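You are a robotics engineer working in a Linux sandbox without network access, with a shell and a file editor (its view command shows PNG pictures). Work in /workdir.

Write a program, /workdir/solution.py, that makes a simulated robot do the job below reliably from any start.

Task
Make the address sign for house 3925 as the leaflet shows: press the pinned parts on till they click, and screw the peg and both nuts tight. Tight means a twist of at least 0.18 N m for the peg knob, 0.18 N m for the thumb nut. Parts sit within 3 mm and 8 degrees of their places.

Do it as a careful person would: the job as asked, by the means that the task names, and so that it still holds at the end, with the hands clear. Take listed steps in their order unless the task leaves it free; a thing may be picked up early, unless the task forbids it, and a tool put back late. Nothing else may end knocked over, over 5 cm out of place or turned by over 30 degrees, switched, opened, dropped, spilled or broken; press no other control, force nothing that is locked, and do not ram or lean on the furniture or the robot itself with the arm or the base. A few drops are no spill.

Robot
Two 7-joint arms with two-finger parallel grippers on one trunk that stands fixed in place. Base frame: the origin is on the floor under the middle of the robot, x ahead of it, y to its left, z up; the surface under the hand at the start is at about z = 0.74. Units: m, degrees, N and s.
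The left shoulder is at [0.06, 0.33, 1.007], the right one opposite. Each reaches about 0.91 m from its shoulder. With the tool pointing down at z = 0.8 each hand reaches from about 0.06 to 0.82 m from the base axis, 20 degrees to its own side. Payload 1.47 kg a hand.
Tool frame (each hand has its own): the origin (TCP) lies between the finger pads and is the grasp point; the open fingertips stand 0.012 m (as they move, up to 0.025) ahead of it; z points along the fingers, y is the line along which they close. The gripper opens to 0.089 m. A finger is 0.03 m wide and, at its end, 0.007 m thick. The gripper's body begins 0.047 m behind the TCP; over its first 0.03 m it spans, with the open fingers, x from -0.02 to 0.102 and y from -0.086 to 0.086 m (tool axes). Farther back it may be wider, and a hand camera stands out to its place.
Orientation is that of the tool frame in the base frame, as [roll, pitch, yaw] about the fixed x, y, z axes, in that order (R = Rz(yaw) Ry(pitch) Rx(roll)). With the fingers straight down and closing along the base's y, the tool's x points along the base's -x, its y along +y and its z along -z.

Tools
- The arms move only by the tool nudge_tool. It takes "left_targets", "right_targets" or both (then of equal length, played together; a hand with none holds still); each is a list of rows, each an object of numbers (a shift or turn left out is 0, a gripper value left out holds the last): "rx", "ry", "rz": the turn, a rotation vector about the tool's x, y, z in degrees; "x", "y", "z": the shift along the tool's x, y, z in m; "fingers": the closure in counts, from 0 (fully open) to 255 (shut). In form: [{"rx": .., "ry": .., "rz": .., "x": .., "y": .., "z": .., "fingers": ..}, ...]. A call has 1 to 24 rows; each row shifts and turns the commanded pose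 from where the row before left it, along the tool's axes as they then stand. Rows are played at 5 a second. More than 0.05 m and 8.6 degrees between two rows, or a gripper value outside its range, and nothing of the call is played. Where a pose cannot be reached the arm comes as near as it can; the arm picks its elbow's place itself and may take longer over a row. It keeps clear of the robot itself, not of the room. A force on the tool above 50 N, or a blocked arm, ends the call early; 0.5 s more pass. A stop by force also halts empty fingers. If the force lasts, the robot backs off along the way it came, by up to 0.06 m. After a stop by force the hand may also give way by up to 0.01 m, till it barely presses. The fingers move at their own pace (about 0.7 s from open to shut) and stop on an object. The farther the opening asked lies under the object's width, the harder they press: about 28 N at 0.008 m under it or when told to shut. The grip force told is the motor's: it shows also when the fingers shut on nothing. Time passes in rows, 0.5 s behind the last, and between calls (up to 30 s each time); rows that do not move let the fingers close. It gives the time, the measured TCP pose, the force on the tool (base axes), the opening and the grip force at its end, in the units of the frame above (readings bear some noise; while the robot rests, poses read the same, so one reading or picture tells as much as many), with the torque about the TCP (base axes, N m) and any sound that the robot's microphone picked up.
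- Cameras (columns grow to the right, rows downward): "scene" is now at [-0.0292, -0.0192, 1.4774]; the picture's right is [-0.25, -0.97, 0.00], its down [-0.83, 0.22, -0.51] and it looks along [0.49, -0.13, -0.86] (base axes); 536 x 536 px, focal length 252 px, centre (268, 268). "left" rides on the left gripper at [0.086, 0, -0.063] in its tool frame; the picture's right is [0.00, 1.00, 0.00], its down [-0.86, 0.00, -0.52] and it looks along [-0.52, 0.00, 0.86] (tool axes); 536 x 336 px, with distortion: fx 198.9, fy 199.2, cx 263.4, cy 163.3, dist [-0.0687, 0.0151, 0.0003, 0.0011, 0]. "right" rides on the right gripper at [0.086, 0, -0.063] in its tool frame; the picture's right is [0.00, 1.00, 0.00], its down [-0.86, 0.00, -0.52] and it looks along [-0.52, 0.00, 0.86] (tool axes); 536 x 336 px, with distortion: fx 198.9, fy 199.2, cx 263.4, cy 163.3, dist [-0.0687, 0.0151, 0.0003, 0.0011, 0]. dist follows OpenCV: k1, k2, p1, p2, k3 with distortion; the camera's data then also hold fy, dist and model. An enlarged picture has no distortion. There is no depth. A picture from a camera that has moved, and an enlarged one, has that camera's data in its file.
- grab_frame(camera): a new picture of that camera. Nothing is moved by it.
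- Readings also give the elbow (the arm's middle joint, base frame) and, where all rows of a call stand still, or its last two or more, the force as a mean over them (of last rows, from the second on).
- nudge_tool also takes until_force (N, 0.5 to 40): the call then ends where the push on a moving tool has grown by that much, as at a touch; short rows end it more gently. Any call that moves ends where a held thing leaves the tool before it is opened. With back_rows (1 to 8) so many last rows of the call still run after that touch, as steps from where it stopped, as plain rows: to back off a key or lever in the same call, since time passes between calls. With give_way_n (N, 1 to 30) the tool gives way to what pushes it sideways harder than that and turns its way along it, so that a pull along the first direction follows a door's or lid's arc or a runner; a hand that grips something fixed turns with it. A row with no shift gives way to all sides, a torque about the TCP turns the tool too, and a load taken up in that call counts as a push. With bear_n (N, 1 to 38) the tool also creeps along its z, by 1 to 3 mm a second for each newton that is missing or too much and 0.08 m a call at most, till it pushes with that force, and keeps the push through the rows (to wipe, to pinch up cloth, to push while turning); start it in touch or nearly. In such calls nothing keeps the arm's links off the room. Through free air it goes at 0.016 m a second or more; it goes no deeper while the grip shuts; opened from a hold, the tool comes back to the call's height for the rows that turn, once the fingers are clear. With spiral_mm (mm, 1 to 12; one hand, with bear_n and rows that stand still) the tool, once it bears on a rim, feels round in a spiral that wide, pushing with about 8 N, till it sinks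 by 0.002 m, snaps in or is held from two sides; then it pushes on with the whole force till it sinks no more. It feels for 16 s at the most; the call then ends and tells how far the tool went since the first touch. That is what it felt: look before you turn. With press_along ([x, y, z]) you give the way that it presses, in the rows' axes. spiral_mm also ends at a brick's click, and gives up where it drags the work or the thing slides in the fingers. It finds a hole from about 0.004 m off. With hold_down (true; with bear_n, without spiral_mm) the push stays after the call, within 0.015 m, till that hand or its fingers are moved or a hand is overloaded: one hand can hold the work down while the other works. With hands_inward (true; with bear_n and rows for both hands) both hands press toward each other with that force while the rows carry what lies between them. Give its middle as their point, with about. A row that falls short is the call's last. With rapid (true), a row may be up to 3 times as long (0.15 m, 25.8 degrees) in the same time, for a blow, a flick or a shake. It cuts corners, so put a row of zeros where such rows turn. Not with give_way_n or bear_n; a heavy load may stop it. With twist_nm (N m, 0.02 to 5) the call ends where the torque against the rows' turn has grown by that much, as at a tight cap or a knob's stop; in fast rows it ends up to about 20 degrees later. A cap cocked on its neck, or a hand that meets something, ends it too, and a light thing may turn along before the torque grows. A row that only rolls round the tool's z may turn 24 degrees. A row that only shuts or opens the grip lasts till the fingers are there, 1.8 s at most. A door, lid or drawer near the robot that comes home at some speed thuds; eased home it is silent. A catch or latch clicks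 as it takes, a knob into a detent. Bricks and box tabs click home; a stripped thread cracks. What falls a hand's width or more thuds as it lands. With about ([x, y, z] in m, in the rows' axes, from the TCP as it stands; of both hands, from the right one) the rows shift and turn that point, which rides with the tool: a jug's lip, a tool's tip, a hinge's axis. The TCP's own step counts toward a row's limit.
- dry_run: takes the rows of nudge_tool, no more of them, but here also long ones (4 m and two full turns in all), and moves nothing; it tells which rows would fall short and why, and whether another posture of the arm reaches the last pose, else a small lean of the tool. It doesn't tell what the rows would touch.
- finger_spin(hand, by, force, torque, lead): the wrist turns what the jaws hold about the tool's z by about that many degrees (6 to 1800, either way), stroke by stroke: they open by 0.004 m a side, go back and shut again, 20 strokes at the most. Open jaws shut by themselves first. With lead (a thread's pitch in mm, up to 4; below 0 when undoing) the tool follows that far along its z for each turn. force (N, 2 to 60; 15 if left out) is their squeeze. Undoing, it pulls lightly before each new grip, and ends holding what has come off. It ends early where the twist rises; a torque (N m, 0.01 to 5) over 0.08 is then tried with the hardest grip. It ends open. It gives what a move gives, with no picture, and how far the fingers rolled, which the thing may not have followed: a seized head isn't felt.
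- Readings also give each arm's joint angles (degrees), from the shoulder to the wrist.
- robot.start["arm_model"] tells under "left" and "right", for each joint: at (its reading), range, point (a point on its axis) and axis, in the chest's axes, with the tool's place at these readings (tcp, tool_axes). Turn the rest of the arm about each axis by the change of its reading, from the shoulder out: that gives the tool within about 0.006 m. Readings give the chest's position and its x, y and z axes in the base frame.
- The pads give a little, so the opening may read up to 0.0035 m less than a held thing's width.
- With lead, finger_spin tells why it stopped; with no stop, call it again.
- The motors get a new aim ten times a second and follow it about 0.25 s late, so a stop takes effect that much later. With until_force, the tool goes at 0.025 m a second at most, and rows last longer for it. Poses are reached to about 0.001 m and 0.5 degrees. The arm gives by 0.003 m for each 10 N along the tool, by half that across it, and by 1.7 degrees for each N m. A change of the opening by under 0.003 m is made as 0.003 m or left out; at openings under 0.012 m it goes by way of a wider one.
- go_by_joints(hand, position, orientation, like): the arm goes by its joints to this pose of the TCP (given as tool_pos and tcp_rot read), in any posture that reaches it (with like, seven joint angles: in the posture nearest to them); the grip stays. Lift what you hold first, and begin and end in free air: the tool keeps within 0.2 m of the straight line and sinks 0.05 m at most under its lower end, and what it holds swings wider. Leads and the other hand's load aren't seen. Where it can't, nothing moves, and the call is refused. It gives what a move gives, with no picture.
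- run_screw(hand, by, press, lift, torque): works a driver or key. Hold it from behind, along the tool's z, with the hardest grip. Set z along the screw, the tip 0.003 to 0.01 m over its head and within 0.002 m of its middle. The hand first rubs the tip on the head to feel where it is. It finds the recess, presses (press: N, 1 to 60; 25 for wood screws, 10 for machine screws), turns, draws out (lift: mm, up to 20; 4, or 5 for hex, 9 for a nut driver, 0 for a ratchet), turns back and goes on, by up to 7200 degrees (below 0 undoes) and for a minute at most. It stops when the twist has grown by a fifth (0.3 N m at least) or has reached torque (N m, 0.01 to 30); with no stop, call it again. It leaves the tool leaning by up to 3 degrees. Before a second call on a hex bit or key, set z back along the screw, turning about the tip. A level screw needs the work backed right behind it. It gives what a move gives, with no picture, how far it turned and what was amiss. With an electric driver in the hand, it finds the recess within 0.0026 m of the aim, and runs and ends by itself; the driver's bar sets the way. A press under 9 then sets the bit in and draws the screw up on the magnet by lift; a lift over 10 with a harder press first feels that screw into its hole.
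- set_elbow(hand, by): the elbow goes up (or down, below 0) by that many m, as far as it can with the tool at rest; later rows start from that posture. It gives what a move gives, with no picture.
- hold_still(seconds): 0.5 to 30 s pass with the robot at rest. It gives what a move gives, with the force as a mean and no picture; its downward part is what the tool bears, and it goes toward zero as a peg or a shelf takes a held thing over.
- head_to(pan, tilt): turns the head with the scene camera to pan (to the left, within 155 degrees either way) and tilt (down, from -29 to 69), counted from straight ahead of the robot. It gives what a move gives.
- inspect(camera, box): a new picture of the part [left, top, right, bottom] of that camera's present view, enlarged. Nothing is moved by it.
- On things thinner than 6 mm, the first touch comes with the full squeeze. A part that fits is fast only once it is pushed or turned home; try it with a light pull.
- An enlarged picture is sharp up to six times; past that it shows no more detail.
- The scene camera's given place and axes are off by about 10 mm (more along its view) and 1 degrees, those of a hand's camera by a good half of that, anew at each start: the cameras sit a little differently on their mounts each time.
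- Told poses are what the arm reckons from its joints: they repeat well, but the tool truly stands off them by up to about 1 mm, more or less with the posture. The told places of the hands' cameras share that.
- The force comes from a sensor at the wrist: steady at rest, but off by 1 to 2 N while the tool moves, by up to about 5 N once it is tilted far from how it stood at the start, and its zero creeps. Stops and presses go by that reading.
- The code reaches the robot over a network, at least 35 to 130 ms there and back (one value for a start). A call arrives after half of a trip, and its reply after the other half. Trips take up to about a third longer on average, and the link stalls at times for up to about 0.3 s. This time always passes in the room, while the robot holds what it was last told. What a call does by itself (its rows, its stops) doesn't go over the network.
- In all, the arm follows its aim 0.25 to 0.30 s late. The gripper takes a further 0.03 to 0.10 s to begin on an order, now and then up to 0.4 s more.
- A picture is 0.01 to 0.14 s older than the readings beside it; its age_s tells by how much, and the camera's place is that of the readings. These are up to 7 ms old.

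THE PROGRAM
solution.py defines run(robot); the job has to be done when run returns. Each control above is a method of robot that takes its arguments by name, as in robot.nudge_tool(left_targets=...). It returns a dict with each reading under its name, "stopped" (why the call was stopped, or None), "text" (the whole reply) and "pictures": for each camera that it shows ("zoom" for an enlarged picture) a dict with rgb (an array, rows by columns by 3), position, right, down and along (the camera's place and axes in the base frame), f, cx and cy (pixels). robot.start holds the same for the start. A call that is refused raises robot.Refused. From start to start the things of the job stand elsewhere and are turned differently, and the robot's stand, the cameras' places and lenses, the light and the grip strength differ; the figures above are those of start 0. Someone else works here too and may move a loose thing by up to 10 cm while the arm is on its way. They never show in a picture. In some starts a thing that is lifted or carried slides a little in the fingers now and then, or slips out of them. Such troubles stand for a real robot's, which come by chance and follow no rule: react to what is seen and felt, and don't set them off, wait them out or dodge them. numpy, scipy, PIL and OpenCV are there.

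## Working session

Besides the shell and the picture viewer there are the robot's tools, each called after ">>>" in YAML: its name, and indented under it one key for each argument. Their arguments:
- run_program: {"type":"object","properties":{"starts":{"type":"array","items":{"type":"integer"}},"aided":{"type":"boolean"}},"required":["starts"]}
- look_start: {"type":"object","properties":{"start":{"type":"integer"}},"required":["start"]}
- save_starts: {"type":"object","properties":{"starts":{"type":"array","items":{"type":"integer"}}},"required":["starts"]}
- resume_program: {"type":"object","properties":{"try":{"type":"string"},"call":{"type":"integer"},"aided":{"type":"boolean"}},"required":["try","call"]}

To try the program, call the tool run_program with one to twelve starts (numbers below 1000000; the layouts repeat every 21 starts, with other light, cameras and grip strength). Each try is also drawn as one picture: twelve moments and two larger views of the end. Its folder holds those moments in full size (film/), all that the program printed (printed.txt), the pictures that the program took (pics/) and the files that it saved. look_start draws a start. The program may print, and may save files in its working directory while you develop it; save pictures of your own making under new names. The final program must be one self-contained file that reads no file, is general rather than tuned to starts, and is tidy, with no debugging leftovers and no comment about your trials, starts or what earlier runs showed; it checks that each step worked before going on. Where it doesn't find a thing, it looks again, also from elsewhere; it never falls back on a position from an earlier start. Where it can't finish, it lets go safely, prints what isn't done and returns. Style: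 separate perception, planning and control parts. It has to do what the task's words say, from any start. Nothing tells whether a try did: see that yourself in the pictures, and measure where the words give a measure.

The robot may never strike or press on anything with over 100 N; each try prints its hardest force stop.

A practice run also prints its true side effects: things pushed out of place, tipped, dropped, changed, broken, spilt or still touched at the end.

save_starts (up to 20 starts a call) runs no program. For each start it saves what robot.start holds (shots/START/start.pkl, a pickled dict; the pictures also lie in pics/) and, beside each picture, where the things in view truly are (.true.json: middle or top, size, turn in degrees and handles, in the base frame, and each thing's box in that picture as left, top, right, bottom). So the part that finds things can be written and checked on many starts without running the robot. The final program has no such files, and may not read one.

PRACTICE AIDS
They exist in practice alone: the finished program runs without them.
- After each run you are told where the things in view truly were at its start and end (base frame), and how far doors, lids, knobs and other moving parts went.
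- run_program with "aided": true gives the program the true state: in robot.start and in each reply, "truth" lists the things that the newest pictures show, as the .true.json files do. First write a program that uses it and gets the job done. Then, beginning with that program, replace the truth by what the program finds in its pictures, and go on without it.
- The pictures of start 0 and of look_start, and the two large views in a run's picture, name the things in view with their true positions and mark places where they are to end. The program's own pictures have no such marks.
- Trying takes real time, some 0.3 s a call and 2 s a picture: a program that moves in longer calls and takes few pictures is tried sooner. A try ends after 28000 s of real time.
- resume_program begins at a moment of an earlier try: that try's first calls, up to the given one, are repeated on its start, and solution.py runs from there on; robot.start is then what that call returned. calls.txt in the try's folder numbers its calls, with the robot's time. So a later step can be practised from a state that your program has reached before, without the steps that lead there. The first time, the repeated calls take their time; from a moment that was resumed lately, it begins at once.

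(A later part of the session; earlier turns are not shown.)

```bash
cd /workdir; cat src/70_scout.py src/80_fitter.py src/90_main.py
```

```text
class Scout:
    """Moves the cameras to find the plank and the parts, and keeps the bench up to date."""

    WIDE, NARROW = [93, 0, 433, 212], [133, 62, 393, 223]

    def __init__(self, robot, arms):
        self.robot, self.arms = robot, arms
        self.bench = Bench(plank_shape(), None)
        self.planner = Planner(self.bench, {side: arm.chain for side, arm in arms.items()})
        self.overview = []
        self.surveys = 0

    def use(self, side):
        """That arm, once the other one is out of its way."""
        for arm in self.arms.values():
            if arm.side != side:
                arm.park()
        if self.arms[side].plank is not None:
            self.bench.plank = self.arms[side].plank
        return self.arms[side]

    def set_up(self, parts):
        """Finds the plank, calibrates both hand cameras on it and takes stock of the parts."""
        for arm in self.arms.values():
            arm.park()
        for pan, tilt in ((0, 55), (-15, 48), (15, 62)):
            self.robot.head_to(pan=pan, tilt=tilt)
            self.bench.plank = find_plank(self.bench.plank_shape, self.robot.grab_frame(camera='scene')['pictures']['scene'])
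            self.overview = []
            if self.bench.plank is not None and all(self.calibrate(self.use(side)) for side in self.arms):
                take_stock(parts, self.overview, self.bench)
                return
        raise Setback('the plank was not found')

    def overlook(self, arm):
        """Views of this arm's half of the table; each survey takes them from other places."""
        back, aside, heading = ((0.17, 0, 180), (0.15, -0.05, 165), (0.19, 0.05, 195))[self.surveys % 3]
        views = []
        for along in (0.33, 0.08) if arm.sign > 0 else (-0.42, -0.17):
            arm.travel(pointing_down(self.bench.plank[:3, 3] + [-back, along + aside, 0.325], heading, -17))
            views.append(arm.shoot(self.WIDE))
        return views

    def calibrate(self, arm):
        """Fits the arm's camera and the plank to each other; tells whether the plank showed."""
        shape, views = self.bench.plank_shape, self.overlook(arm)
        overview = views[:]
        plank, arm.correction = calibrate(shape, self.bench.plank, views, 2 * MM)
        spot = apply(plank, (0, 0.22 * arm.sign, PLANK_TOP))
        for heading, lean in ((180, -15), (180 - 45 * arm.sign, -25), (90, 0), (270, 0)):
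            camera = pointing_down((0, 0, 0), heading, lean) @ CAMERA_MOUNT
            tool = pointing_down(spot - 0.22 * camera[:3, 2] - camera[:3, 3], heading, lean)
            if arm.chain.solve(tool) is not None:
                arm.travel(tool)
                views.append(arm.shoot(self.NARROW))
        plank, arm.correction = calibrate(shape, plank, views, 4 * MM)
        if edge_share(shape, plank, views)[0] < 0.35:
            arm.correction = np.eye(4)
            return False
        plank[2, 3] = self.touch(arm, plank) - PLANK_TOP
        plank, arm.correction = calibrate(shape, plank, views, 0.05 * MM)
        self.bench.plank = arm.plank = level(plank[:3, 3], heading_of(plank))
        arm.grey = mat_grey(overview, plank)
        for view in overview:
            view.grey = arm.grey
        self.overview += overview
        return True

    @staticmethod
    def touch(arm, plank):
        """The height of the plank's top, felt with the shut fingers."""
        for y in (0.12, 0.19):
            spot = apply(plank, (-0.045, y * arm.sign, PLANK_TOP + fingertips(0)))
            arm.travel(pointing_down(spot + 0.04 * UP, 180))
            arm.set_gap(0)
            if not arm.feel(pointing_down(spot + 0.008 * UP, 180), until_force=5):
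                arm.feel(pointing_down(spot - 0.008 * UP, 180), stride=2 * MM, until_force=3)
            error = arm.tool[2, 3] - spot[2]
            arm.glide(pointing_down(spot + 0.08 * UP, 180))
            arm.set_gap(FULLY_OPEN)
            if abs(error) < 5 * MM:
                return plank[2, 3] + PLANK_TOP + error
        return plank[2, 3] + PLANK_TOP

    def survey(self, parts):
        """Looks over the whole table anew for these parts."""
        self.surveys += 1
        self.overview = []
        for side in sorted(self.arms, key=lambda side: self.arms[side].parked):
            arm = self.use(side)
            arm.rise()
            arm.set_gap(FULLY_OPEN)
            self.overview += self.overlook(arm)
        take_stock(parts, self.overview, self.bench)

    def examine(self, part, spot):
        """Looks at the spot closely from several sides; tells whether the part lies there."""
        side, tools = self.planner.viewpoints(part, spot)
        arm, views = self.use(side), []
        reach = part.shape.radius + 0.018
        for tool in tools:
            arm.travel(tool)
            if arm.gap < 0.08:
                arm.set_gap(FULLY_OPEN)
            views.append(arm.look(box_corners(shift(*spot), (-reach, -reach, 0), (reach, reach, 0)), 4))
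        sighting = sight_leaning(part, spot, views, self.bench) if views else Sighting()
        if sighting.confidence < CLOSE:
            self.bench.searched[part].append(spot)
            return False
        self.bench.settle(part, sighting.frame)
        return True

    def locate(self, part, loose):
        """Makes sure that the bench holds the part's true pose."""
        bench = self.bench
        if part in bench.doubtful and not self.examine(part, apply(bench.poses[part], part.shape.middle)):
            bench.forget(part)
        if part not in bench.poses:
            self.survey(loose)
        if part not in bench.poses or part in bench.doubtful:
            bench.forget(part)
            if not any(self.examine(part, spot) for spot in leads(part, self.overview, bench)[:3]):
                raise Setback('it was not found')

    def confirm(self, arm, part):
        """The part's pose from just above it. If it is not where it was, the bench learns that."""
        bench, known = self.bench, self.bench.poses[part]
        view = arm.look(part.corners(known), 22)
        if bench.lies_level(part):
            middle = apply(known, part.shape.middle)[:2]
            sighting = sight_lying(part, known, [view], bench)
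            elsewhere = surest(search(part, [view], (middle - 0.03, middle + 0.03), bench))
            if elsewhere.confidence > sighting.confidence + 0.03:
                sighting = elsewhere
        else:
            sighting = sight(part, known, [view], spread(MM, 0.7 * MM, 1.5, 1.5), bench.others(part))
        if sighting.confidence < LIKELY:
            bench.forget(part)
            raise Setback('it is no longer where it was')
        if sighting.confidence < PLAIN and part not in bench.examined:
            bench.poses[part] = sighting.frame
            bench.doubtful.add(part)
            raise Setback('it needs a closer look')
        frame = nearest(part.twins(sighting.frame), known)
        distance, angle = apart(frame, known)
        if distance > 4 * MM or (angle > 6 and part.symmetry != ROUND):
            bench.note(part, sighting)
            raise Setback('it has been moved')
        return frame


class Fitter:
    """Picks the parts up, sets them on their seats and makes them fast."""

    HOVER = 8 * MM

    def __init__(self, scout):
        self.scout, self.bench, self.planner = scout, scout.bench, scout.planner
        self.arm = None
        self.move = None
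        self.held = None

    def height_over(self, seat):
        """How far the held part stands above the seat."""
        return (self.arm.tool @ self.held)[2, 3] - seat[2, 3]

    def pick(self, move):
        """Closes the fingers on the part."""
        part, stance = move.part, move.pick
        arm = self.arm = self.scout.use(stance.side)
        arm.travel(stance.tool @ shift(z=-APPROACH))
        arm.set_gap(stance.gap)
        frame = self.scout.confirm(arm, part)
        tool = frame @ stance.grip.tool
        stopped = arm.feel(tool @ shift(z=-0.04), tool, until_force=7)
        if apart(arm.tool, tool)[0] > 3 * MM:
            arm.glide(arm.aim @ shift(z=-0.03))
            self.bench.forget(part)
            raise Setback('something is in the way of the fingers' if stopped else 'the arm falls short')
        arm.set_gap(max(stance.grip.width - 0.010, 0))
        self.move, self.held = move, inverse(arm.tool) @ frame
        self.check_hold()

    def check_hold(self):
        if not self.arm.holds(self.move.pick.grip.width):
            self.bench.forget(self.move.part)
            self.bench.last_seen[self.move.part] = self.arm.tool[:3, 3]
            self.held = None
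            raise Setback('it is not in the fingers')

    def carry(self, end):
        """Takes the held part to that tool pose, over whatever lies between."""
        arm = self.arm
        twist = arm.chain.twist(arm.joints, arm.aim, end)
        route = self.planner.route(self.move.part, self.held, arm.gap, arm.aim, end, twist)
        stopped = arm.feel(route[0], stride=0.016) or arm.feel(*route[1:], end)
        self.check_hold()
        if stopped:
            raise Setback(f'the carry was stopped: {stopped}')

    def release(self, gap):
        """Opens the fingers and draws them clear of the part."""
        arm, part = self.arm, self.move.part
        frame, self.held = arm.tool @ self.held, None
        arm.set_gap(gap)
        arm.aim = arm.tool
        tips = apply(arm.aim, (0, 0, fingertips(gap)))
        arm.glide(arm.aim @ shift(z=-(part.corners(frame)[:, 2].max() - tips[2] + 0.008) / -arm.aim[2, 2]), stride=0.015)

    def set_down(self, put):
        """Leaves the held part on the mat."""
        arm, part = self.arm, self.move.part
        tool = put.part_pose @ inverse(self.held)
        self.carry(shift(z=0.02) @ tool)
        if arm.feel(shift(z=-3 * MM) @ tool, stride=3 * MM, until_force=3):
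            arm.glide(shift(z=0.5 * MM) @ arm.aim)
        self.check_hold()
        self.bench.poses[part] = arm.tool @ self.held
        self.bench.doubtful.add(part)
        self.release(put.gap)

    def aim_at_seat(self, seat):
        """Hovers over the seat till the picture shows the held part right above it; returns the seat."""
        arm, part = self.arm, self.move.part
        for _ in range(4):
            view = arm.look(np.r_[part.corners(arm.tool @ self.held), part.corners(seat)], 14)
            self.check_hold()
            sighting = sight_held(part, arm.tool @ self.held, view, self.bench.others(part))
            if sighting.confidence < LIKELY:
                raise Setback('it does not show in the fingers')
            self.held = inverse(arm.tool) @ sighting.frame
            place = sight_seat(part, view, self.bench, sighting.frame)
            if place.confidence < FAINT:
                self.bench.fitted.remove(part.base)
                self.bench.forget(part.base)
                raise Setback(f'the {part.base.name} is not in its place')
            seat = nearest(part.twins(place.frame), sighting.frame)
            if part.symmetry > 2:
                seat = level(seat[:3, 3], heading_of(sighting.frame))
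            hover = shift(z=part.depth * MM + self.HOVER) @ seat @ inverse(self.held)
            distance, angle = apart(hover, arm.tool)
            off_axis = np.linalg.norm(apply(self.held, part.shape.middle)[:2])
            if slant_of(hover) > 25 or (part.threaded and (slant_of(hover) > 3.5 or off_axis > 2.5 * MM)):
                raise Setback('it has shifted in the fingers')
            if distance < 3 * MM and angle < 2.5:
                return seat
            arm.glide(hover, stride=0.01)
        raise Setback('it keeps shifting in the fingers')

    def insert(self, seat):
        """Lowers the held part onto its pins or stud; returns the seat."""
        arm, part = self.arm, self.move.part
        depth = part.depth * MM
        self.carry(shift(z=depth + self.HOVER) @ seat @ inverse(self.held))
        for _ in range(3):
            seat = self.aim_at_seat(seat)
            goal = seat @ inverse(self.held)
            arm.feel(shift(z=depth + 3 * MM) @ goal, stride=4 * MM, until_force=8)
            arm.feel(shift(z=-2 * MM) @ goal, stride=2 * MM, until_force=4)
            self.check_hold()
            if part.threaded:
                entered = self.height_over(seat) < depth + 2.5 * MM
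            else:
                arm.bear(10)
                if self.height_over(seat) > 3.5 * MM:
                    arm.bear(12, spiral_mm=3)
                entered = self.height_over(seat) < 3.5 * MM
            self.check_hold()
            if entered:
                return seat
            arm.glide(shift(z=depth + self.HOVER) @ goal, stride=5 * MM)
        raise Setback('it does not go onto its pins')

    def press(self, part, seat, snaps):
        """Presses on the part with the shut fingers till the arm has heard more than `snaps` clicks."""
        arm = self.arm
        heading = heading_of(arm.aim @ inverse(DOWN))
        clear = part.corners(seat)[:, 2].max() + 8 * MM + fingertips(0)
        arm.set_gap(0)
        for push, forces in zip([*part.pushes, part.pushes[0]], [(22, 38), (38,), (38,), (38,)]):
            tool = pointing_down(apply(seat, np.array(push) * MM) + fingertips(0) * UP, heading)
            arm.glide(raised(tool, clear), shift(z=6 * MM) @ tool, stride=0.015)
            arm.feel(shift(z=-3 * MM) @ tool, stride=3 * MM, until_force=4)
            for force in forces:
                if arm.snaps == snaps:
                    arm.bear(force)
            arm.glide(raised(arm.aim, clear), stride=0.015)
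            if arm.snaps > snaps:
                return
        raise Setback('it does not click')

    def screw(self, seat):
        """Turns the held part down its stud till it is tight, and lets go."""
        arm, move = self.arm, self.move
        heading = heading_of(arm.aim @ inverse(DOWN))
        height = inverse(self.held)[2, 3]
        self.held = None
        for _ in range(5):
            tight = arm.spin(1800)
            heading = heading_of(arm.aim @ inverse(DOWN))
            if tight:
                break
            arm.glide(pointing_down((*seat[:2, 3], max(arm.tool[2, 3], seat[2, 3] + height)), heading))
            arm.set_gap(move.pick.grip.width - 0.010)
            self.check_hold()
        arm.glide(arm.aim @ shift(z=-0.03), stride=0.015)
        if not tight:
            raise Setback('it does not get tight')

    def verify(self, part, seat):
        """Checks by a close view that the part sits on its seat."""
        arm, others = self.arm, self.bench.others(part)
        arm.glide(arm.aim @ shift(z=-0.025))
        view = arm.look(part.corners(seat), 14)
        frame = refine(part.shape, seat, [view], spread(0.7 * MM, 3 * MM, 2, 2), others, (3, 2, 1.2, 0.7, 0.45))
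        distance, angle = apart(frame, seat)
        if edge_share(part.shape, frame, [view], others)[0] < 0.4 or distance > 2.5 * MM or angle > 6:
            raise Setback('it does not sit on its seat')

    def fit(self, move):
        """Carries out a final move. A part that already stands on its pins is only made fast."""
        part = move.part
        placed = self.bench.on_seat(part)
        snaps = self.scout.arms[move.pick.side].snaps
        self.pick(move)
        seat = level((*(self.arm.tool @ self.held)[:2, 3], move.put.part_pose[2, 3]),
                     heading_of(self.arm.tool @ self.held)) if placed else self.insert(move.put.part_pose)
        self.bench.poses[part] = seat
        self.bench.doubtful.add(part)
        if part.threaded:
            self.screw(seat)
        else:
            self.release(move.put.gap)
        if not part.pushes:
            self.verify(part, seat)
        elif self.arm.snaps == snaps:
            self.press(part, seat, snaps)
        self.bench.doubtful.discard(part)
        self.bench.fitted.append(part)

    def carry_out(self, move):
        if move.final:
            self.fit(move)
        else:
            self.pick(move)
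            self.set_down(move.put)

    def free_hand(self):
        """After a setback: puts down what the hand still holds, and lifts the open hand."""
        if self.held is not None:
            try:
                put = self.planner.put_down(self.move, self.arm.tool, self.held)
                if put is not None:
                    self.set_down(put)
            except Setback as setback:
                print(f'{self.move.part.name}: {setback}')
        if self.held is not None:
            self.arm.feel(shift(z=-0.12) @ self.arm.aim, stride=5 * MM, until_force=4)
            self.bench.forget(self.move.part)
            self.held = None
        if self.move is not None:
            self.arm.set_gap(max(self.arm.gap, self.move.pick.grip.width + 0.006))
            self.arm.feel(self.arm.aim @ shift(z=-0.03), stride=0.015)
        self.move = None


ATTEMPTS = 14


def build(scout, parts):
    """Fits the parts in order, and gives up at one that has had all its attempts."""
    bench, fitter = scout.bench, Fitter(scout)
    attempts = Counter()
    while loose := [part for part in parts if part not in bench.fitted]:
        part = loose[0]
        attempts[part] += 1
        if attempts[part] > ATTEMPTS:
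            return
        move = None
        try:
            scout.locate(part, loose)
            move = scout.planner.next_move(part)
            if move is not None and move.part in bench.doubtful:
                scout.locate(move.part, loose)
                move = scout.planner.next_move(part)
            if move is None:
                bench.forget(part)
                raise Setback('there is no way to take it')
            fitter.carry_out(move)
            fitter.move = None
        except (Setback, scout.robot.Refused) as setback:
            print(f'{part.name}: {setback}')
            scout.planner.failures += [move] if move else []
            fitter.free_hand()


def run(robot):
    parts = sign_parts()
    arms = {side: Arm(robot, side) for side in ('left', 'right')}
    scout = Scout(robot, arms)
    try:
        scout.set_up(parts)
        build(scout, parts)
    except (Setback, robot.Refused) as setback:
        print(f'Stopped: {setback}')
    for arm in arms.values():
        try:
            arm.park()
        except (Setback, robot.Refused) as setback:
            print(f'The {arm.side} arm is not parked: {setback}')
    undone = [part.name for part in parts if part not in scout.bench.fitted]
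    print(f"Not done: {', '.join(undone)}." if undone else 'The sign is complete.')
```

```bash
cd /workdir; cat src/45_plan.py src/60_arm.py
```

```text
PICK_MARGINS = (0.016, 0.011, 0.007, 0.004)
PUT_MARGINS = (0.010, 0.006, 0.004)
STEEPEST = 64.0
CARRY_HEIGHT = 0.04


def clearance(tool, gap, points, sweep=0.0):
    """The hand's least distance to the points as it comes in along its axis over `sweep` metres."""
    local = apply(inverse(tool), points)
    boxes = hand_boxes(gap) - [[0, 0, sweep], [0, 0, 0]]
    near = np.all((local > boxes[:, 0].min(0) - 0.01) & (local < boxes[:, 1].max(0) + 0.01), 1)
    outside = np.maximum(boxes[:, None, 0] - local[near], local[near] - boxes[:, None, 1])
    return np.linalg.norm(np.maximum(outside, 0), axis=2).min(initial=0.01)


def slant_of(tool):
    return 180 - tilt_of(tool)


@cache
def hand_corners(gap):
    return np.concatenate([box_corners(np.eye(4), *box) for box in hand_boxes(gap)])


@dataclass
class Grip:
    """The tool's pose in the part's frame. Only a straight grip will do for fitting the part.

    `loose` is the part's pose, over its level place on the mat, in which this grip can let it go.
    """
    tool: np.ndarray
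    width: float
    cost: float
    straight: bool
    loose: np.ndarray


def letting_go(part, tool, width):
    """The part's lowest and most upright pose over level ground with the hand there, and its cost.

    Where the hand cannot lean far enough, the part is left on its edge to tip over by itself.
    """
    axis = unit(np.cross(UP, tool[:3, 2] + 0.001 * tool[:3, 0]))
    tippings = np.arange(0, 181, 3)
    ups = np.outer(np.cos(np.radians(tippings)), UP) + np.outer(np.sin(np.radians(tippings)), np.cross(UP, axis))
    floors = np.min(ups @ part.shape.edges[::4].T, 1)
    lifts = np.maximum(floors + 2 * MM - np.min(ups @ apply(tool, hand_corners(width + 0.01)).T, 1), 0)
    barred = (lifts > 0.012) | (-ups @ tool[:3, 2] < np.cos(np.radians(STEEPEST)))
    costs = tippings / 5 + 5 * (tippings > 75) + lifts / (3 * MM) + 100 * barred
    k = costs.argmin()
    frame = stepped(part.shape, np.eye(4), np.r_[0, 0, 0, np.radians(tippings[k]) * axis])
    return pose((*frame[:2, 3], lifts[k] - floors[k]), frame[:3, :3]), costs[k]


@cache
def grips_for(part):
    """Grips from all round each pinch. Those from behind serve to turn the part over."""
    grips = []
    pitches = [0, 180, *(sign * pitch for pitch in (20, 35, 52, 90, 128, 145, 160) for sign in (-1, 1))]
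    for (x, y, z, heading, width), flip, pitch in product(part.pinches, (0, 180), pitches):
        height = z + 5 if abs(pitch) <= 90 else part.face - 7
        pivot = level(np.array([x, y, height]) * MM, heading + flip) @ turn('y', pitch) @ DOWN
        for slide, rise in product((0, -7, 7, -11, 11) if pitch % 180 else (0, -7, 7), (0, 2, 4)):
            tool = pivot @ shift(slide * MM, 0, (5 - rise) * MM - fingertips(width * MM))
            loose, cost = letting_go(part, tool, width * MM)
            cost = 2 * cost + abs(x) / 20 + width / 30 + abs(pitch) / 25 + abs(slide) / 3 + rise
            grips.append(Grip(tool, width * MM, cost, pitch == 0 and not (slide and part.threaded), loose))
    return grips


@dataclass
class Stance:
    """An arm at a part with its jaws open by `gap`."""
    side: str
    grip: Grip
    part_pose: np.ndarray
    gap: float
    cost: float

    @property
    def tool(self):
        return self.part_pose @ self.grip.tool


@dataclass
class Move:
    """Takes a part to its seat if `final`, else to a free place on the mat."""
    part: Part
    pick: Stance
    put: Stance
    final: bool

    @property
    def cost(self):
        return self.pick.cost + self.put.cost + apart(self.pick.tool, self.put.tool)[1] / 200


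class Site:
    """The room that the hand has round one spot, apart from the part that it handles."""

    def __init__(self, bench, chains, part, spot):
        self.bench, self.chains, self.part = bench, chains, part
        things = np.r_[bench.obstacles(part), bench.fence()]
        self.things = things[np.linalg.norm(things - spot, axis=1) < 0.3]
        steps = np.arange(-0.09, 0.09, 2.5 * MM)
        self.floor = np.stack(np.meshgrid(steps, steps, [0.0]), -1).reshape(-1, 3) + spot
        self.floor[:, 2] = bench.ground(self.floor)

    def stances(self, frame, grip, margins, sides):
        """The stances with which the open hand fits round the part in that pose."""
        tool = frame @ grip.tool
        if slant_of(tool) > STEEPEST:
            return
        corners = apply(tool, hand_corners(grip.width))
        if np.any(corners[:, 2] < self.bench.ground(corners)) or clearance(tool, grip.width, self.floor) < 1.2 * MM:
            return
        if not grip.straight and clearance(grip.tool, grip.width + 0.008, self.part.shape.skin, 0.1) == 0:
            return
        rooms = [min(clearance(tool, grip.width + margin, self.things, 0.1), margin / 2,
                     8 * MM if clearance(tool, grip.width + margin, self.floor) > MM else 0)
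                 for margin in margins]
        best = int(np.argmax(rooms))
        for side in sides if rooms[best] > 0.8 * MM else ():
            strain = self.chains[side].strain(tool)
            if strain is not None:
                cost = grip.cost / 2 + strain + 6 * MM / rooms[best] + slant_of(tool) / 20
                yield Stance(side, grip, frame, grip.width + margins[best], cost)


class Planner:
    """Chooses the arm, the grip and the way for each part."""

    def __init__(self, bench, chains):
        self.bench, self.chains = bench, chains
        self.failures = []

    def site(self, part, frame):
        return Site(self.bench, self.chains, part, apply(frame, part.shape.middle))

    def next_move(self, part):
        """The move that fits the part, or else one that prepares for that; None if there is none."""
        bench = self.bench
        frame, seat = bench.poses[part], part.place_on(bench.plank)
        loose = [other for other in bench.poses if other is not part and other not in bench.fitted]
        for other in loose:
            if bench.distance(other, part, seat) < 0.012:
                return self.aside(other)
        leaning = tilt_of(frame) > 6 and part.shape.radius < 0.05
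        move = (None if leaning else self.direct(part, frame)) or self.aside(part, then_fit=True)
        for other in sorted(loose, key=lambda other: bench.distance(other, part, frame)):
            if move is None and bench.distance(other, part, frame) < 0.035:
                move = self.aside(other)
        return move

    def picks(self, part, frame, straight):
        """The best stances for taking the part from that pose."""
        site = self.site(part, frame)
        grips = sorted((grip for grip in grips_for(part) if grip.straight or not straight),
                       key=lambda grip: grip.cost / 2 + slant_of(frame @ grip.tool) / 20)
        stances = (stance for grip in grips for stance in site.stances(frame, grip, PICK_MARGINS, self.chains))
        stances = [replace(stance, cost=stance.cost + self.distrust(part, stance)) for stance in islice(stances, 48)]
        return sorted(stances, key=lambda stance: stance.cost)

    def distrust(self, part, stance):
        """The extra cost of a pick like those of moves that have failed more than once."""
        count = sum(move.part is part and move.pick.side == stance.side and apart(move.pick.tool, stance.tool)[1] < 25
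                    for move in self.failures)
        return 3 * max(count - 1, 0)

    def direct(self, part, frame):
        """The best move that takes the part from that pose straight to its seat."""
        seat = part.place_on(self.bench.plank)
        site, moves = self.site(part, seat), []
        for pick in self.picks(part, frame, straight=True):
            moves += [Move(part, pick, put, True) for twin in part.twins(seat)
                      for put in site.stances(twin, pick.grip, PUT_MARGINS, [pick.side])]
            if len(moves) > 20:
                break
        return self.best(moves)

    def aside(self, part, then_fit=False):
        """A move to a free place on the mat; with `then_fit`, one from which the part can be fitted."""
        frame = self.bench.poses[part]
        picks = self.picks(part, frame, straight=False)
        for some in (picks[:12], picks[12::3]):
            for resting in islice(self.free_places(part, frame), 30 if some else 0):
                move = self.set_off(part, some, resting)
                if move is not None and (not then_fit or self.direct(part, resting)):
                    return move
        return None

    def put_down(self, move, tool, held):
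        """A stance that leaves a part, held as it now is, at a free place on the mat; or None."""
        part, grip = move.part, move.pick.grip
        grip = replace(grip, tool=inverse(held), loose=letting_go(part, inverse(held), grip.width)[0])
        pick = replace(move.pick, grip=grip, part_pose=tool @ held)
        moves = (self.set_off(part, [pick], resting) for resting in islice(self.free_places(part, tool @ held), 60))
        return next((move.put for move in moves if move is not None), None)

    def set_off(self, part, picks, resting):
        """The best move with one of the picks that leaves the part at that resting place."""
        site, twins = self.site(part, resting), part.twins(resting)[::1 + part.symmetry // 8]
        return self.best([Move(part, pick, put, False) for pick, twin in product(picks, twins)
                          for put in site.stances(twin @ pick.grip.loose, pick.grip, PUT_MARGINS, [pick.side])])

    def best(self, moves):
        """Of the cheapest moves, the first whose route the arm can follow without a swing of a joint."""
        for move in sorted(moves, key=lambda move: move.cost)[:10]:
            chain, pick, end = self.chains[move.pick.side], move.pick, move.put.tool
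            joints = chain.solve(pick.tool, 2 * SWIVEL_LIMIT)
            twist = chain.twist(joints, pick.tool, end) if joints is not None else 0
            route = self.route(move.part, inverse(pick.grip.tool), pick.grip.width, pick.tool, end, twist)
            joints = [chain.solve(tool, 2 * SWIVEL_LIMIT) for tool in (*route, end)]
            if all(each is not None for each in joints) and np.abs(np.diff(joints, axis=0)).max() < 35:
                return move
        return None

    def free_places(self, part, frame):
        """Level poses on the mat with room all round, those on the way to the seat first."""
        bench, shape = self.bench, part.shape
        things = cKDTree(bench.obstacles(part)[::4, :2])
        ends = np.array([apply(frame, shape.middle), part.place_on(bench.plank)[:3, 3]])
        spots = apply(bench.plank, [(x, y, 0) for x in (-0.135, -0.17, -0.205) for y in np.arange(-0.4, 0.41, 0.04)])
        spots = spots[np.argsort(np.linalg.norm(spots[:, None] - ends, axis=2) @ [1, 0.9])]
        for room, spot in product((0.03, 0.015), spots):
            for heading in (0, 90, 180, 270)[:1 if part.symmetry > 2 else 4]:
                resting = level(spot, heading_of(bench.plank) + heading) @ shift(*-shape.middle[:2])
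                skin = apply(resting, shape.skin[::9])
                if np.ptp(bench.ground(skin)) < MM and things.query(skin[:, :2])[0].min() > room:
                    yield resting

    def route(self, part, held, gap, start, end, twist):
        """Tool poses from above the start to above the end, turning by `twist` about the vertical."""
        things = self.bench.obstacles(part)
        rest = difference(turn('z', -twist) @ end, start)[3:]
        count = int(max(np.linalg.norm((end - start)[:2, 3]) / 0.03, (abs(twist) + np.degrees(np.linalg.norm(rest))) / 8))
        poses, heights = [], []
        for share in np.linspace(0, 1, count + 2):
            axes = turn('z', twist * share) @ moved(start, np.r_[0, 0, 0, rest * share])
            tool = pose(start[:3, 3] + share * (end - start)[:3, 3], axes[:3, :3])
            near = things[np.linalg.norm((things - tool[:3, 3])[:, :2], axis=1) < 0.18]
            lifts = []
            for box in [(tool @ held, part.shape.low, part.shape.high), *((tool, *box) for box in hand_boxes(gap))]:
                corners = box_corners(*box)
                under = np.all((near > corners.min(0) - 0.015)[:, :2] & (near < corners.max(0) + 0.015)[:, :2], 1)
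                top = max(near[under, 2].max(initial=0) + 0.014, self.bench.plank[2, 3] + CARRY_HEIGHT)
                lifts.append(top - corners[:, 2].min())
            poses.append(tool)
            heights.append(tool[2, 3] + max(lifts))
        heights = [max(heights[max(k - 1, 0):k + 2]) for k in range(len(heights))]
        return [pose((*tool[:2, 3], height), tool[:3, :3]) for tool, height in zip(poses, heights)]

    def viewpoints(self, part, spot):
        """An arm, and its poses for close views of the spot from different sides."""
        site = Site(self.bench, self.chains, part, spot)
        above = spot + (0.11 + part.shape.radius / 3) * UP
        tools = [pointing_down(above, heading) for heading in (180, 90, 270, 0, 135, 225)]
        tools = [tool for tool in tools if clearance(tool, FULLY_OPEN, site.things) >= 0.01]
        options = [(side, [tool for tool in tools if self.chains[side].reaches(tool) is not None][:3])
                   for side in sorted(self.chains, reverse=spot[1] < 0)]
        return max(options, key=lambda option: len(option[1]))


# ======================================================================================
# Control
# ======================================================================================

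TIGHTENING = 0.25
THREAD_PITCH = 1.0


class Setback(Exception):
    """A step did not work out; it may be tried again."""


def frame_box(picture, camera, points, margin):
    """The box round the points in a camera's plain picture."""
    local = apply(inverse(camera), points)
    flat = local[:, :2] / np.maximum(local[:, 2:], 0.02)
    k1, k2 = picture.get('dist', (0, 0))[:2]
    r2 = np.minimum(np.sum(flat ** 2, 1, keepdims=True), 2.5)
    pixels = picture['f'] * flat * (1 + k1 * r2 + k2 * r2 ** 2) + [picture['cx'], picture['cy']]
    size = np.array(picture['rgb'].shape[1::-1])
    half = np.clip(np.max((np.ptp(pixels, axis=0) / 2 + margin) / size), 1 / 12, 1 / 2) * size
    middle = np.clip((pixels.min(0) + pixels.max(0)) / 2, half, size - half)
    return [int(value) for value in np.r_[middle - half, middle + half]]


class Arm:
    """One arm with its gripper and camera."""

    def __init__(self, robot, side):
        self.robot, self.side = robot, side
        self.sign = 1 if side == 'left' else -1
        self.chain = Chain(robot.start, side)
        self.lens = robot.start['pictures'][side]
        self.correction, self.grey = np.eye(4), np.zeros(3)
        self.plank = None
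        self.aim = None
        self.snaps = 0
        self.parked = False
        self.read(robot.start)

    def read(self, reply):
        def reading(name):
            return np.array(reply[f'{self.side}_{name}'], float)

        self.tool = pose(reading('tool_pos'), Rotation.from_euler('xyz', reading('tcp_rot'), degrees=True).as_matrix())
        self.joints, self.gap = reading('joint angles'), float(reading('finger_gap'))
        self.snaps += any(line.startswith('heard') and ('snap' in line or 'click' in line)
                          for line in reply['text'].splitlines())
        if self.aim is None or reply['stopped']:
            self.aim = self.tool
        return reply

    def nudge(self, rows, **options):
        self.parked = False
        return self.read(self.robot.nudge_tool(**{f'{self.side}_targets': rows}, **options))

    def rows_through(self, waypoints, stride):
        """Yields each row along straight lines through the waypoints, with the pose it leads to."""
        previous = self.aim
        for target in waypoints:
            start, (distance, angle) = previous, apart(target, previous)
            count = int(max(distance / stride, angle / 8.3)) + 1
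            for k in range(1, count + 1):
                aim = moved(start, difference(target, start) * k / count)
                step = inverse(previous) @ aim
                values = np.r_[step[:3, 3], Rotation.from_matrix(step[:3, :3]).as_rotvec(degrees=True)]
                yield dict(zip(('x', 'y', 'z', 'rx', 'ry', 'rz'), values.tolist())), aim
                previous = aim

    def feel(self, *waypoints, stride=0.032, **options):
        """Moves along straight lines; returns why it was stopped, or None.

        Shut fingers hold nothing, so they go on when told that a thing has left them.
        """
        steps, shut = list(self.rows_through(waypoints, stride)), self.gap < 2 * MM
        for first in range(0, len(steps), 24):
            rows, aims = zip(*steps[first:first + 24])
            self.aim = aims[-1]
            stopped = self.nudge(list(rows), **options)['stopped']
            if stopped and shut and 'left the tool' in stopped:
                return self.feel(waypoints[-1], stride=stride, **options)
            if stopped:
                return stopped
        return None

    def glide(self, *waypoints, **options):
        """Moves along straight lines that ought to be free."""
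        stopped = self.feel(*waypoints, **options)
        if stopped:
            raise Setback(f'the {self.side} hand was stopped: {stopped}')

    def rise(self):
        if self.aim[2, 3] < FREE_HEIGHT - 0.002:
            self.glide(raised(self.aim, min(self.aim[2, 3] + 0.06, FREE_HEIGHT)), self.chain.staging(self.aim)[0])

    def travel(self, target):
        """Takes the empty hand to the target by way of free air, into the elbow-up posture."""
        self.rise()
        high, joints = self.chain.staging(target)
        if joints is None:
            raise Setback('a pose is out of reach')
        angles = Rotation.from_matrix(high[:3, :3]).as_euler('xyz', degrees=True)
        try:
            reply = self.robot.go_by_joints(hand=self.side, position=high[:3, 3].tolist(),
                                            orientation=angles.tolist(), like=joints.tolist())
        except self.robot.Refused as refusal:
            raise Setback(f'no way to a pose: {refusal}') from refusal
        self.aim, self.parked = high, False
        if self.read(reply)['stopped']:
            raise Setback(f"the {self.side} arm was stopped: {reply['stopped']}")
        if apart(target, high)[0] > MM:
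            self.glide(target)

    def park(self):
        if not self.parked:
            self.travel(pointing_down((0.25, 0.62 * self.sign, 1.05), 180))
            self.parked = True

    def set_gap(self, gap):
        self.nudge([{'fingers': int(np.clip(round(255 * (1 - gap / (FULLY_OPEN + 0.0007))), 0, 255))}])

    def holds(self, width):
        return -5 * MM < self.gap - width < 4 * MM

    def bear(self, force, **options):
        """Pushes along the fingers with that force."""
        self.nudge([{}] * 6, bear_n=force, **options)
        self.aim = self.tool

    def spin(self, degrees):
        """Turns a threaded part with the fingers; tells whether it became tight."""
        reply = self.read(self.robot.finger_spin(hand=self.side, by=degrees, force=15, torque=TIGHTENING,
                                                 lead=np.sign(degrees) * THREAD_PITCH))
        self.aim = self.tool
        return 'rose to the torque' in reply['text']

    def shoot(self, box):
        """A view of that box of the hand camera's picture, taken at rest."""
        self.read(self.robot.hold_still(seconds=0.5))
        self.aim = self.tool
        picture = self.robot.inspect(camera=self.side, box=box)['pictures']['zoom']
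        blinds = [(self.tool, low - MM, high + MM) for low, high in hand_boxes(self.gap)[:10]]
        return View(picture, self.correction, blinds, self.grey)

    def look(self, points, margin):
        """An enlarged view of the points, with a margin in pixels of the plain picture."""
        return self.shoot(frame_box(self.lens, self.tool @ CAMERA_MOUNT @ self.correction, points, margin))
```

```bash
cd /workdir/dev; cat rv.py t24.py x_log.py x_sab.py ed.py build.sh; cat common.py
```

```text
from common import *
import re
def run_views(run):
    out=[]
    for n,d in enumerate(pickle.load(open(f'/workdir/runs/{run}/views.pkl','rb'))):
        T=d['told']; v=View(dict(rgb=d['rgb'],right=T[:3,0],down=T[:3,1],along=T[:3,2],position=T[:3,3],f=d['f'],cx=d['c'][0]+.5,cy=d['c'][1]+.5),np.eye(4),d['blinds'],d['grey'])
        v.camera=d['camera']; v.n=n; v.side=d['side']; v.t=d['t']; out.append(v)
    return out
def run_bench(run,parts,fitted):
    t=open(f'/workdir/runs/{run}/trace.txt').read()
    x,y,z,h=map(float,re.search(r'calibrate left True \((\S+) (\S+) (\S+)\) h(\S+)',t).groups())
    B=Bench(plank_shape(),level(np.array([x,y,z])*MM,h))
    for p in parts[:fitted]: B.poses[p]=p.place_on(B.plank); B.fitted.append(p)
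    return B
parts=sign_parts(); by={p.name:p for p in parts}
from rv import *
V=run_views('014_start13'); B=run_bench('014_start13',parts,14); p=by['far thumb nut']
for k in (78,85,92,124): print([ (s*1000).round() for s in leads(p,V[k:k+4],B)[:4]])
t=time.time(); items=[]
for f in p.faces():
    s=sight_on_face(p,f,np.array([.738,.19,.776]),V[128:131],B); print(fmt(s.frame),s.confidence,time.time()-t)
for f in p.faces():
    s2=sight_on_face(p,f,np.array([.706,-.617,.75]),V[82:85],B); print('cloth',s2.confidence,time.time()-t)
tile([draw(v,[(p.shape,s.frame)],sc=1,others=B.others(p)) for v in V[128:131]],2)
pickle.dump(s.frame,open('/workdir/dev/nut13.pkl','wb'))


# ---- development logging ----
import pickle as _pk, time as _tm
_LOG=[]; _NOW=[0.0]
def _f(T): return 'None' if T is None else '(%.1f %.1f %.1f) h%.1f t%.1f'%(*T[:3,3]*1000,heading_of(T),tilt_of(T))
def _say(*a): print('[%4.0f]'%_NOW[0],*a,file=_OUT,flush=True)
_OUT=open('trace.txt','w')
_print=print
def print(*a,**k):
    _print(*a,**k)
    if 'file' not in k: _print('[%4.0f] !!'%_NOW[0],*a,file=_OUT,flush=True)
def _wrap(owner,name,after=None,before=None):
    g=owner[name] if isinstance(owner,dict) else getattr(owner,name)
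    def w(*a,**k):
        if before: before(*a,**k)
        r=g(*a,**k)
        if after: after(r,*a,**k)
        return r
    if isinstance(owner,dict): owner[name]=w
    else: setattr(owner,name,w)
def _rd(r,arm,reply):
    _NOW[0]=reply.get('time',0)
    ex=[l for l in reply['text'].split('\n') if not l.startswith(('time','left_','right_','chest','head','truth','left joints','right joints','picture'))]
    if ex and _NOW[0]>0 and any(e.strip() for e in ex): _say('     ',arm.side,_f(arm.tool),'gap %.1f'%(arm.gap*1000),np.round(reply[arm.side+'_contact_force'],1),' | '.join(ex)[:170])
_wrap(Arm,'read',_rd)
def _sv(v,arm,box):
    _LOG.append(dict(t=_NOW[0],side=arm.side,rgb=v.rgb,told=v.told,camera=v.camera,f=v.focal,c=v.centre,blinds=v.blinds,grey=v.grey)); v.n=len(_LOG)-1
_wrap(Arm,'shoot',_sv)
_wrap(Arm,'bear',lambda r,a,f,**k:_say('   bear',f,k,_f(a.tool),'gap %.1f'%(a.gap*1000)))
_wrap(Scout,'calibrate',lambda r,s,a:_say('calibrate',a.side,r,_f(a.plank),(difference(a.correction,np.eye(4))*1000).round(1),a.grey.round(2)))
_wrap(Bench,'note',lambda r,b,p,s:_say('   note',p.name,'%.2f'%s.confidence,s.level,_f(s.frame)))
_G=globals()
_wrap(_G,'sight_leaning',lambda r,p,m,vs,b:_say('   examine',p.name,[v.n for v in vs],'%.2f'%r.confidence,_f(r.frame)))
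_wrap(_G,'sight_held',lambda r,p,e,v,o:_say('   held',v.n,'%.2f'%r.confidence,_f(inverse(e)@r.frame),'at',_f(r.frame)))
_wrap(_G,'sight_seat',lambda r,p,v,b,h:_say('   seat %.2f'%r.confidence,_f(inverse(p.place_on(b.plank))@r.frame)))
_wrap(Scout,'confirm',lambda r,s,a,p:_say('   confirm',len(_LOG)-1,_f(r),'was',_f(s.bench.poses[p])))
_wrap(Fitter,'carry_out',before=lambda f,m:_say('MOVE',m.part.name,'final' if m.final else 'aside',m.pick.side,'cost %.1f'%m.cost,'slant %.0f/%.0f'%(slant_of(m.pick.tool),slant_of(m.put.tool)),'from',_f(m.pick.part_pose),'to',_f(m.put.part_pose)))
_wrap(Fitter,'pick',lambda r,f,m:_say('   picked gap %.1f'%(f.arm.gap*1000),'j',f.arm.joints.round()))
_wrap(Fitter,'height_over',lambda r,f,s:_say('   height %.1f'%(r*1000),_f(inverse(s)@f.arm.tool@f.held)))
_es=edge_share
def _vf(f,p,s): _say('   verify',len(_LOG))
_wrap(Fitter,'verify',before=_vf)
_run=run
def run(robot):
    t0=_tm.time()
    try: _run(robot)
    finally:
        _pk.dump(_LOG,open('views.pkl','wb')); print('sim %.0f s, real %.0f s'%(_NOW[0],_tm.time()-t0))


# ---- development only: turn some parts over by own means to practise the recovery ----
_build=build
def build(scout, parts):
    if np.allclose(scout.robot.start['left_tool_pos'], [0.4527, 0.0975, 1.0017], atol=5e-4):
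        by={p.name:p for p in parts}; bench=scout.bench; fitter=Fitter(scout)
        for name,steps,z in (('near thumb nut',2,18),('peg knob',1,46),('digit five',1,11)):
            p=by[name]
            for k in range(steps):
                try:
                    bench.doubtful.add(p); scout.locate(p,parts)
                    bench.poses[p]=bench.poses[p]@shift(z=z*MM)@turn('y',180)
                    move=scout.planner.aside(p)
                    scout.confirm=lambda arm,part:bench.poses[part]
                    if move is not None: fitter.carry_out(move)
                    fitter.move=None
                except Setback as s:
                    print('sabotage',name,s); fitter.free_hand()
                finally: scout.__dict__.pop('confirm',None)
        for name in ('near thumb nut','peg knob','digit five'): bench.forget(by[name])
        scout.survey(parts)
    _build(scout, parts)
def sub(f,a,b):
    p=f'/workdir/src/{f}.py'; s=open(p).read(); assert s.count(a)==1,(f,a,s.count(a)); open(p,'w').write(s.replace(a,b))
def between(f,a,b,new):
    p=f'/workdir/src/{f}.py'; s=open(p).read(); i=s.index(a); j=s.index(b,i+1) if b else len(s); open(p,'w').write(s[:i]+new+s[j:])
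#!/bin/bash
# usage: build.sh [extra dev file]
cd /workdir; cat src/[0-8]*.py > solution.py
if [ -n "$1" ]; then cat "$@" >> solution.py; else cat src/9*.py >> solution.py; fi
python3 -m py_compile solution.py && wc -l solution.py
import sys,glob,pickle,time,json
import numpy as np, cv2
from PIL import Image
np.set_printoptions(precision=4,suppress=True,linewidth=170)
for f in sorted(glob.glob('/workdir/src/[0-8]*.py')): exec(compile(open(f).read(),f,'exec'),globals())
def draw(view,items,gain=1.0,sc=2,others=()):
    im=cv2.resize(np.clip(view.rgb*float(gain),0,255).astype(np.uint8),None,fx=sc,fy=sc,interpolation=cv2.INTER_CUBIC)
    for shape,T in items:
        idx=visible_edges(shape,T,view,others); m=match_edges(shape,T,view,1.2*MM,idx)
        for p,w in zip(view.project(m.points),m.weights):
            cv2.circle(im,tuple(np.round(((p+.5)*sc-.5)*16).astype(int).tolist()),16,(0,255,0) if w>0.4 else (255,0,0),-1,cv2.LINE_AA,4)
    return im
def tile(ims,cols,out='/workdir/dev/m.png'):
    h=max(i.shape[0] for i in ims);w=max(i.shape[1] for i in ims)
    W=np.zeros((h*((len(ims)+cols-1)//cols),w*cols,3),np.uint8)
    for k,i in enumerate(ims): W[(k//cols)*h:(k//cols)*h+i.shape[0],(k%cols)*w:(k%cols)*w+i.shape[1]]=i
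    Image.fromarray(W).save(out)
def fmt(T): return '(%.4f %.4f %.4f) h%.1f t%.1f'%(*T[:3,3],heading_of(T),tilt_of(T))
CAL0={'L':np.array([3.7106,-3.5792,5.2648,-3.3152,-6.4756,8.0379])/1000,'R':np.array([-0.54,1.5435,0.9227,-7.7368,2.0413,-6.0455])/1000}
def V0(n,s,r='005'): return View(pickle.load(open(f'/workdir/runs/{r}_start0/{n}.pkl','rb')),moved(np.eye(4),CAL0[s]))
```

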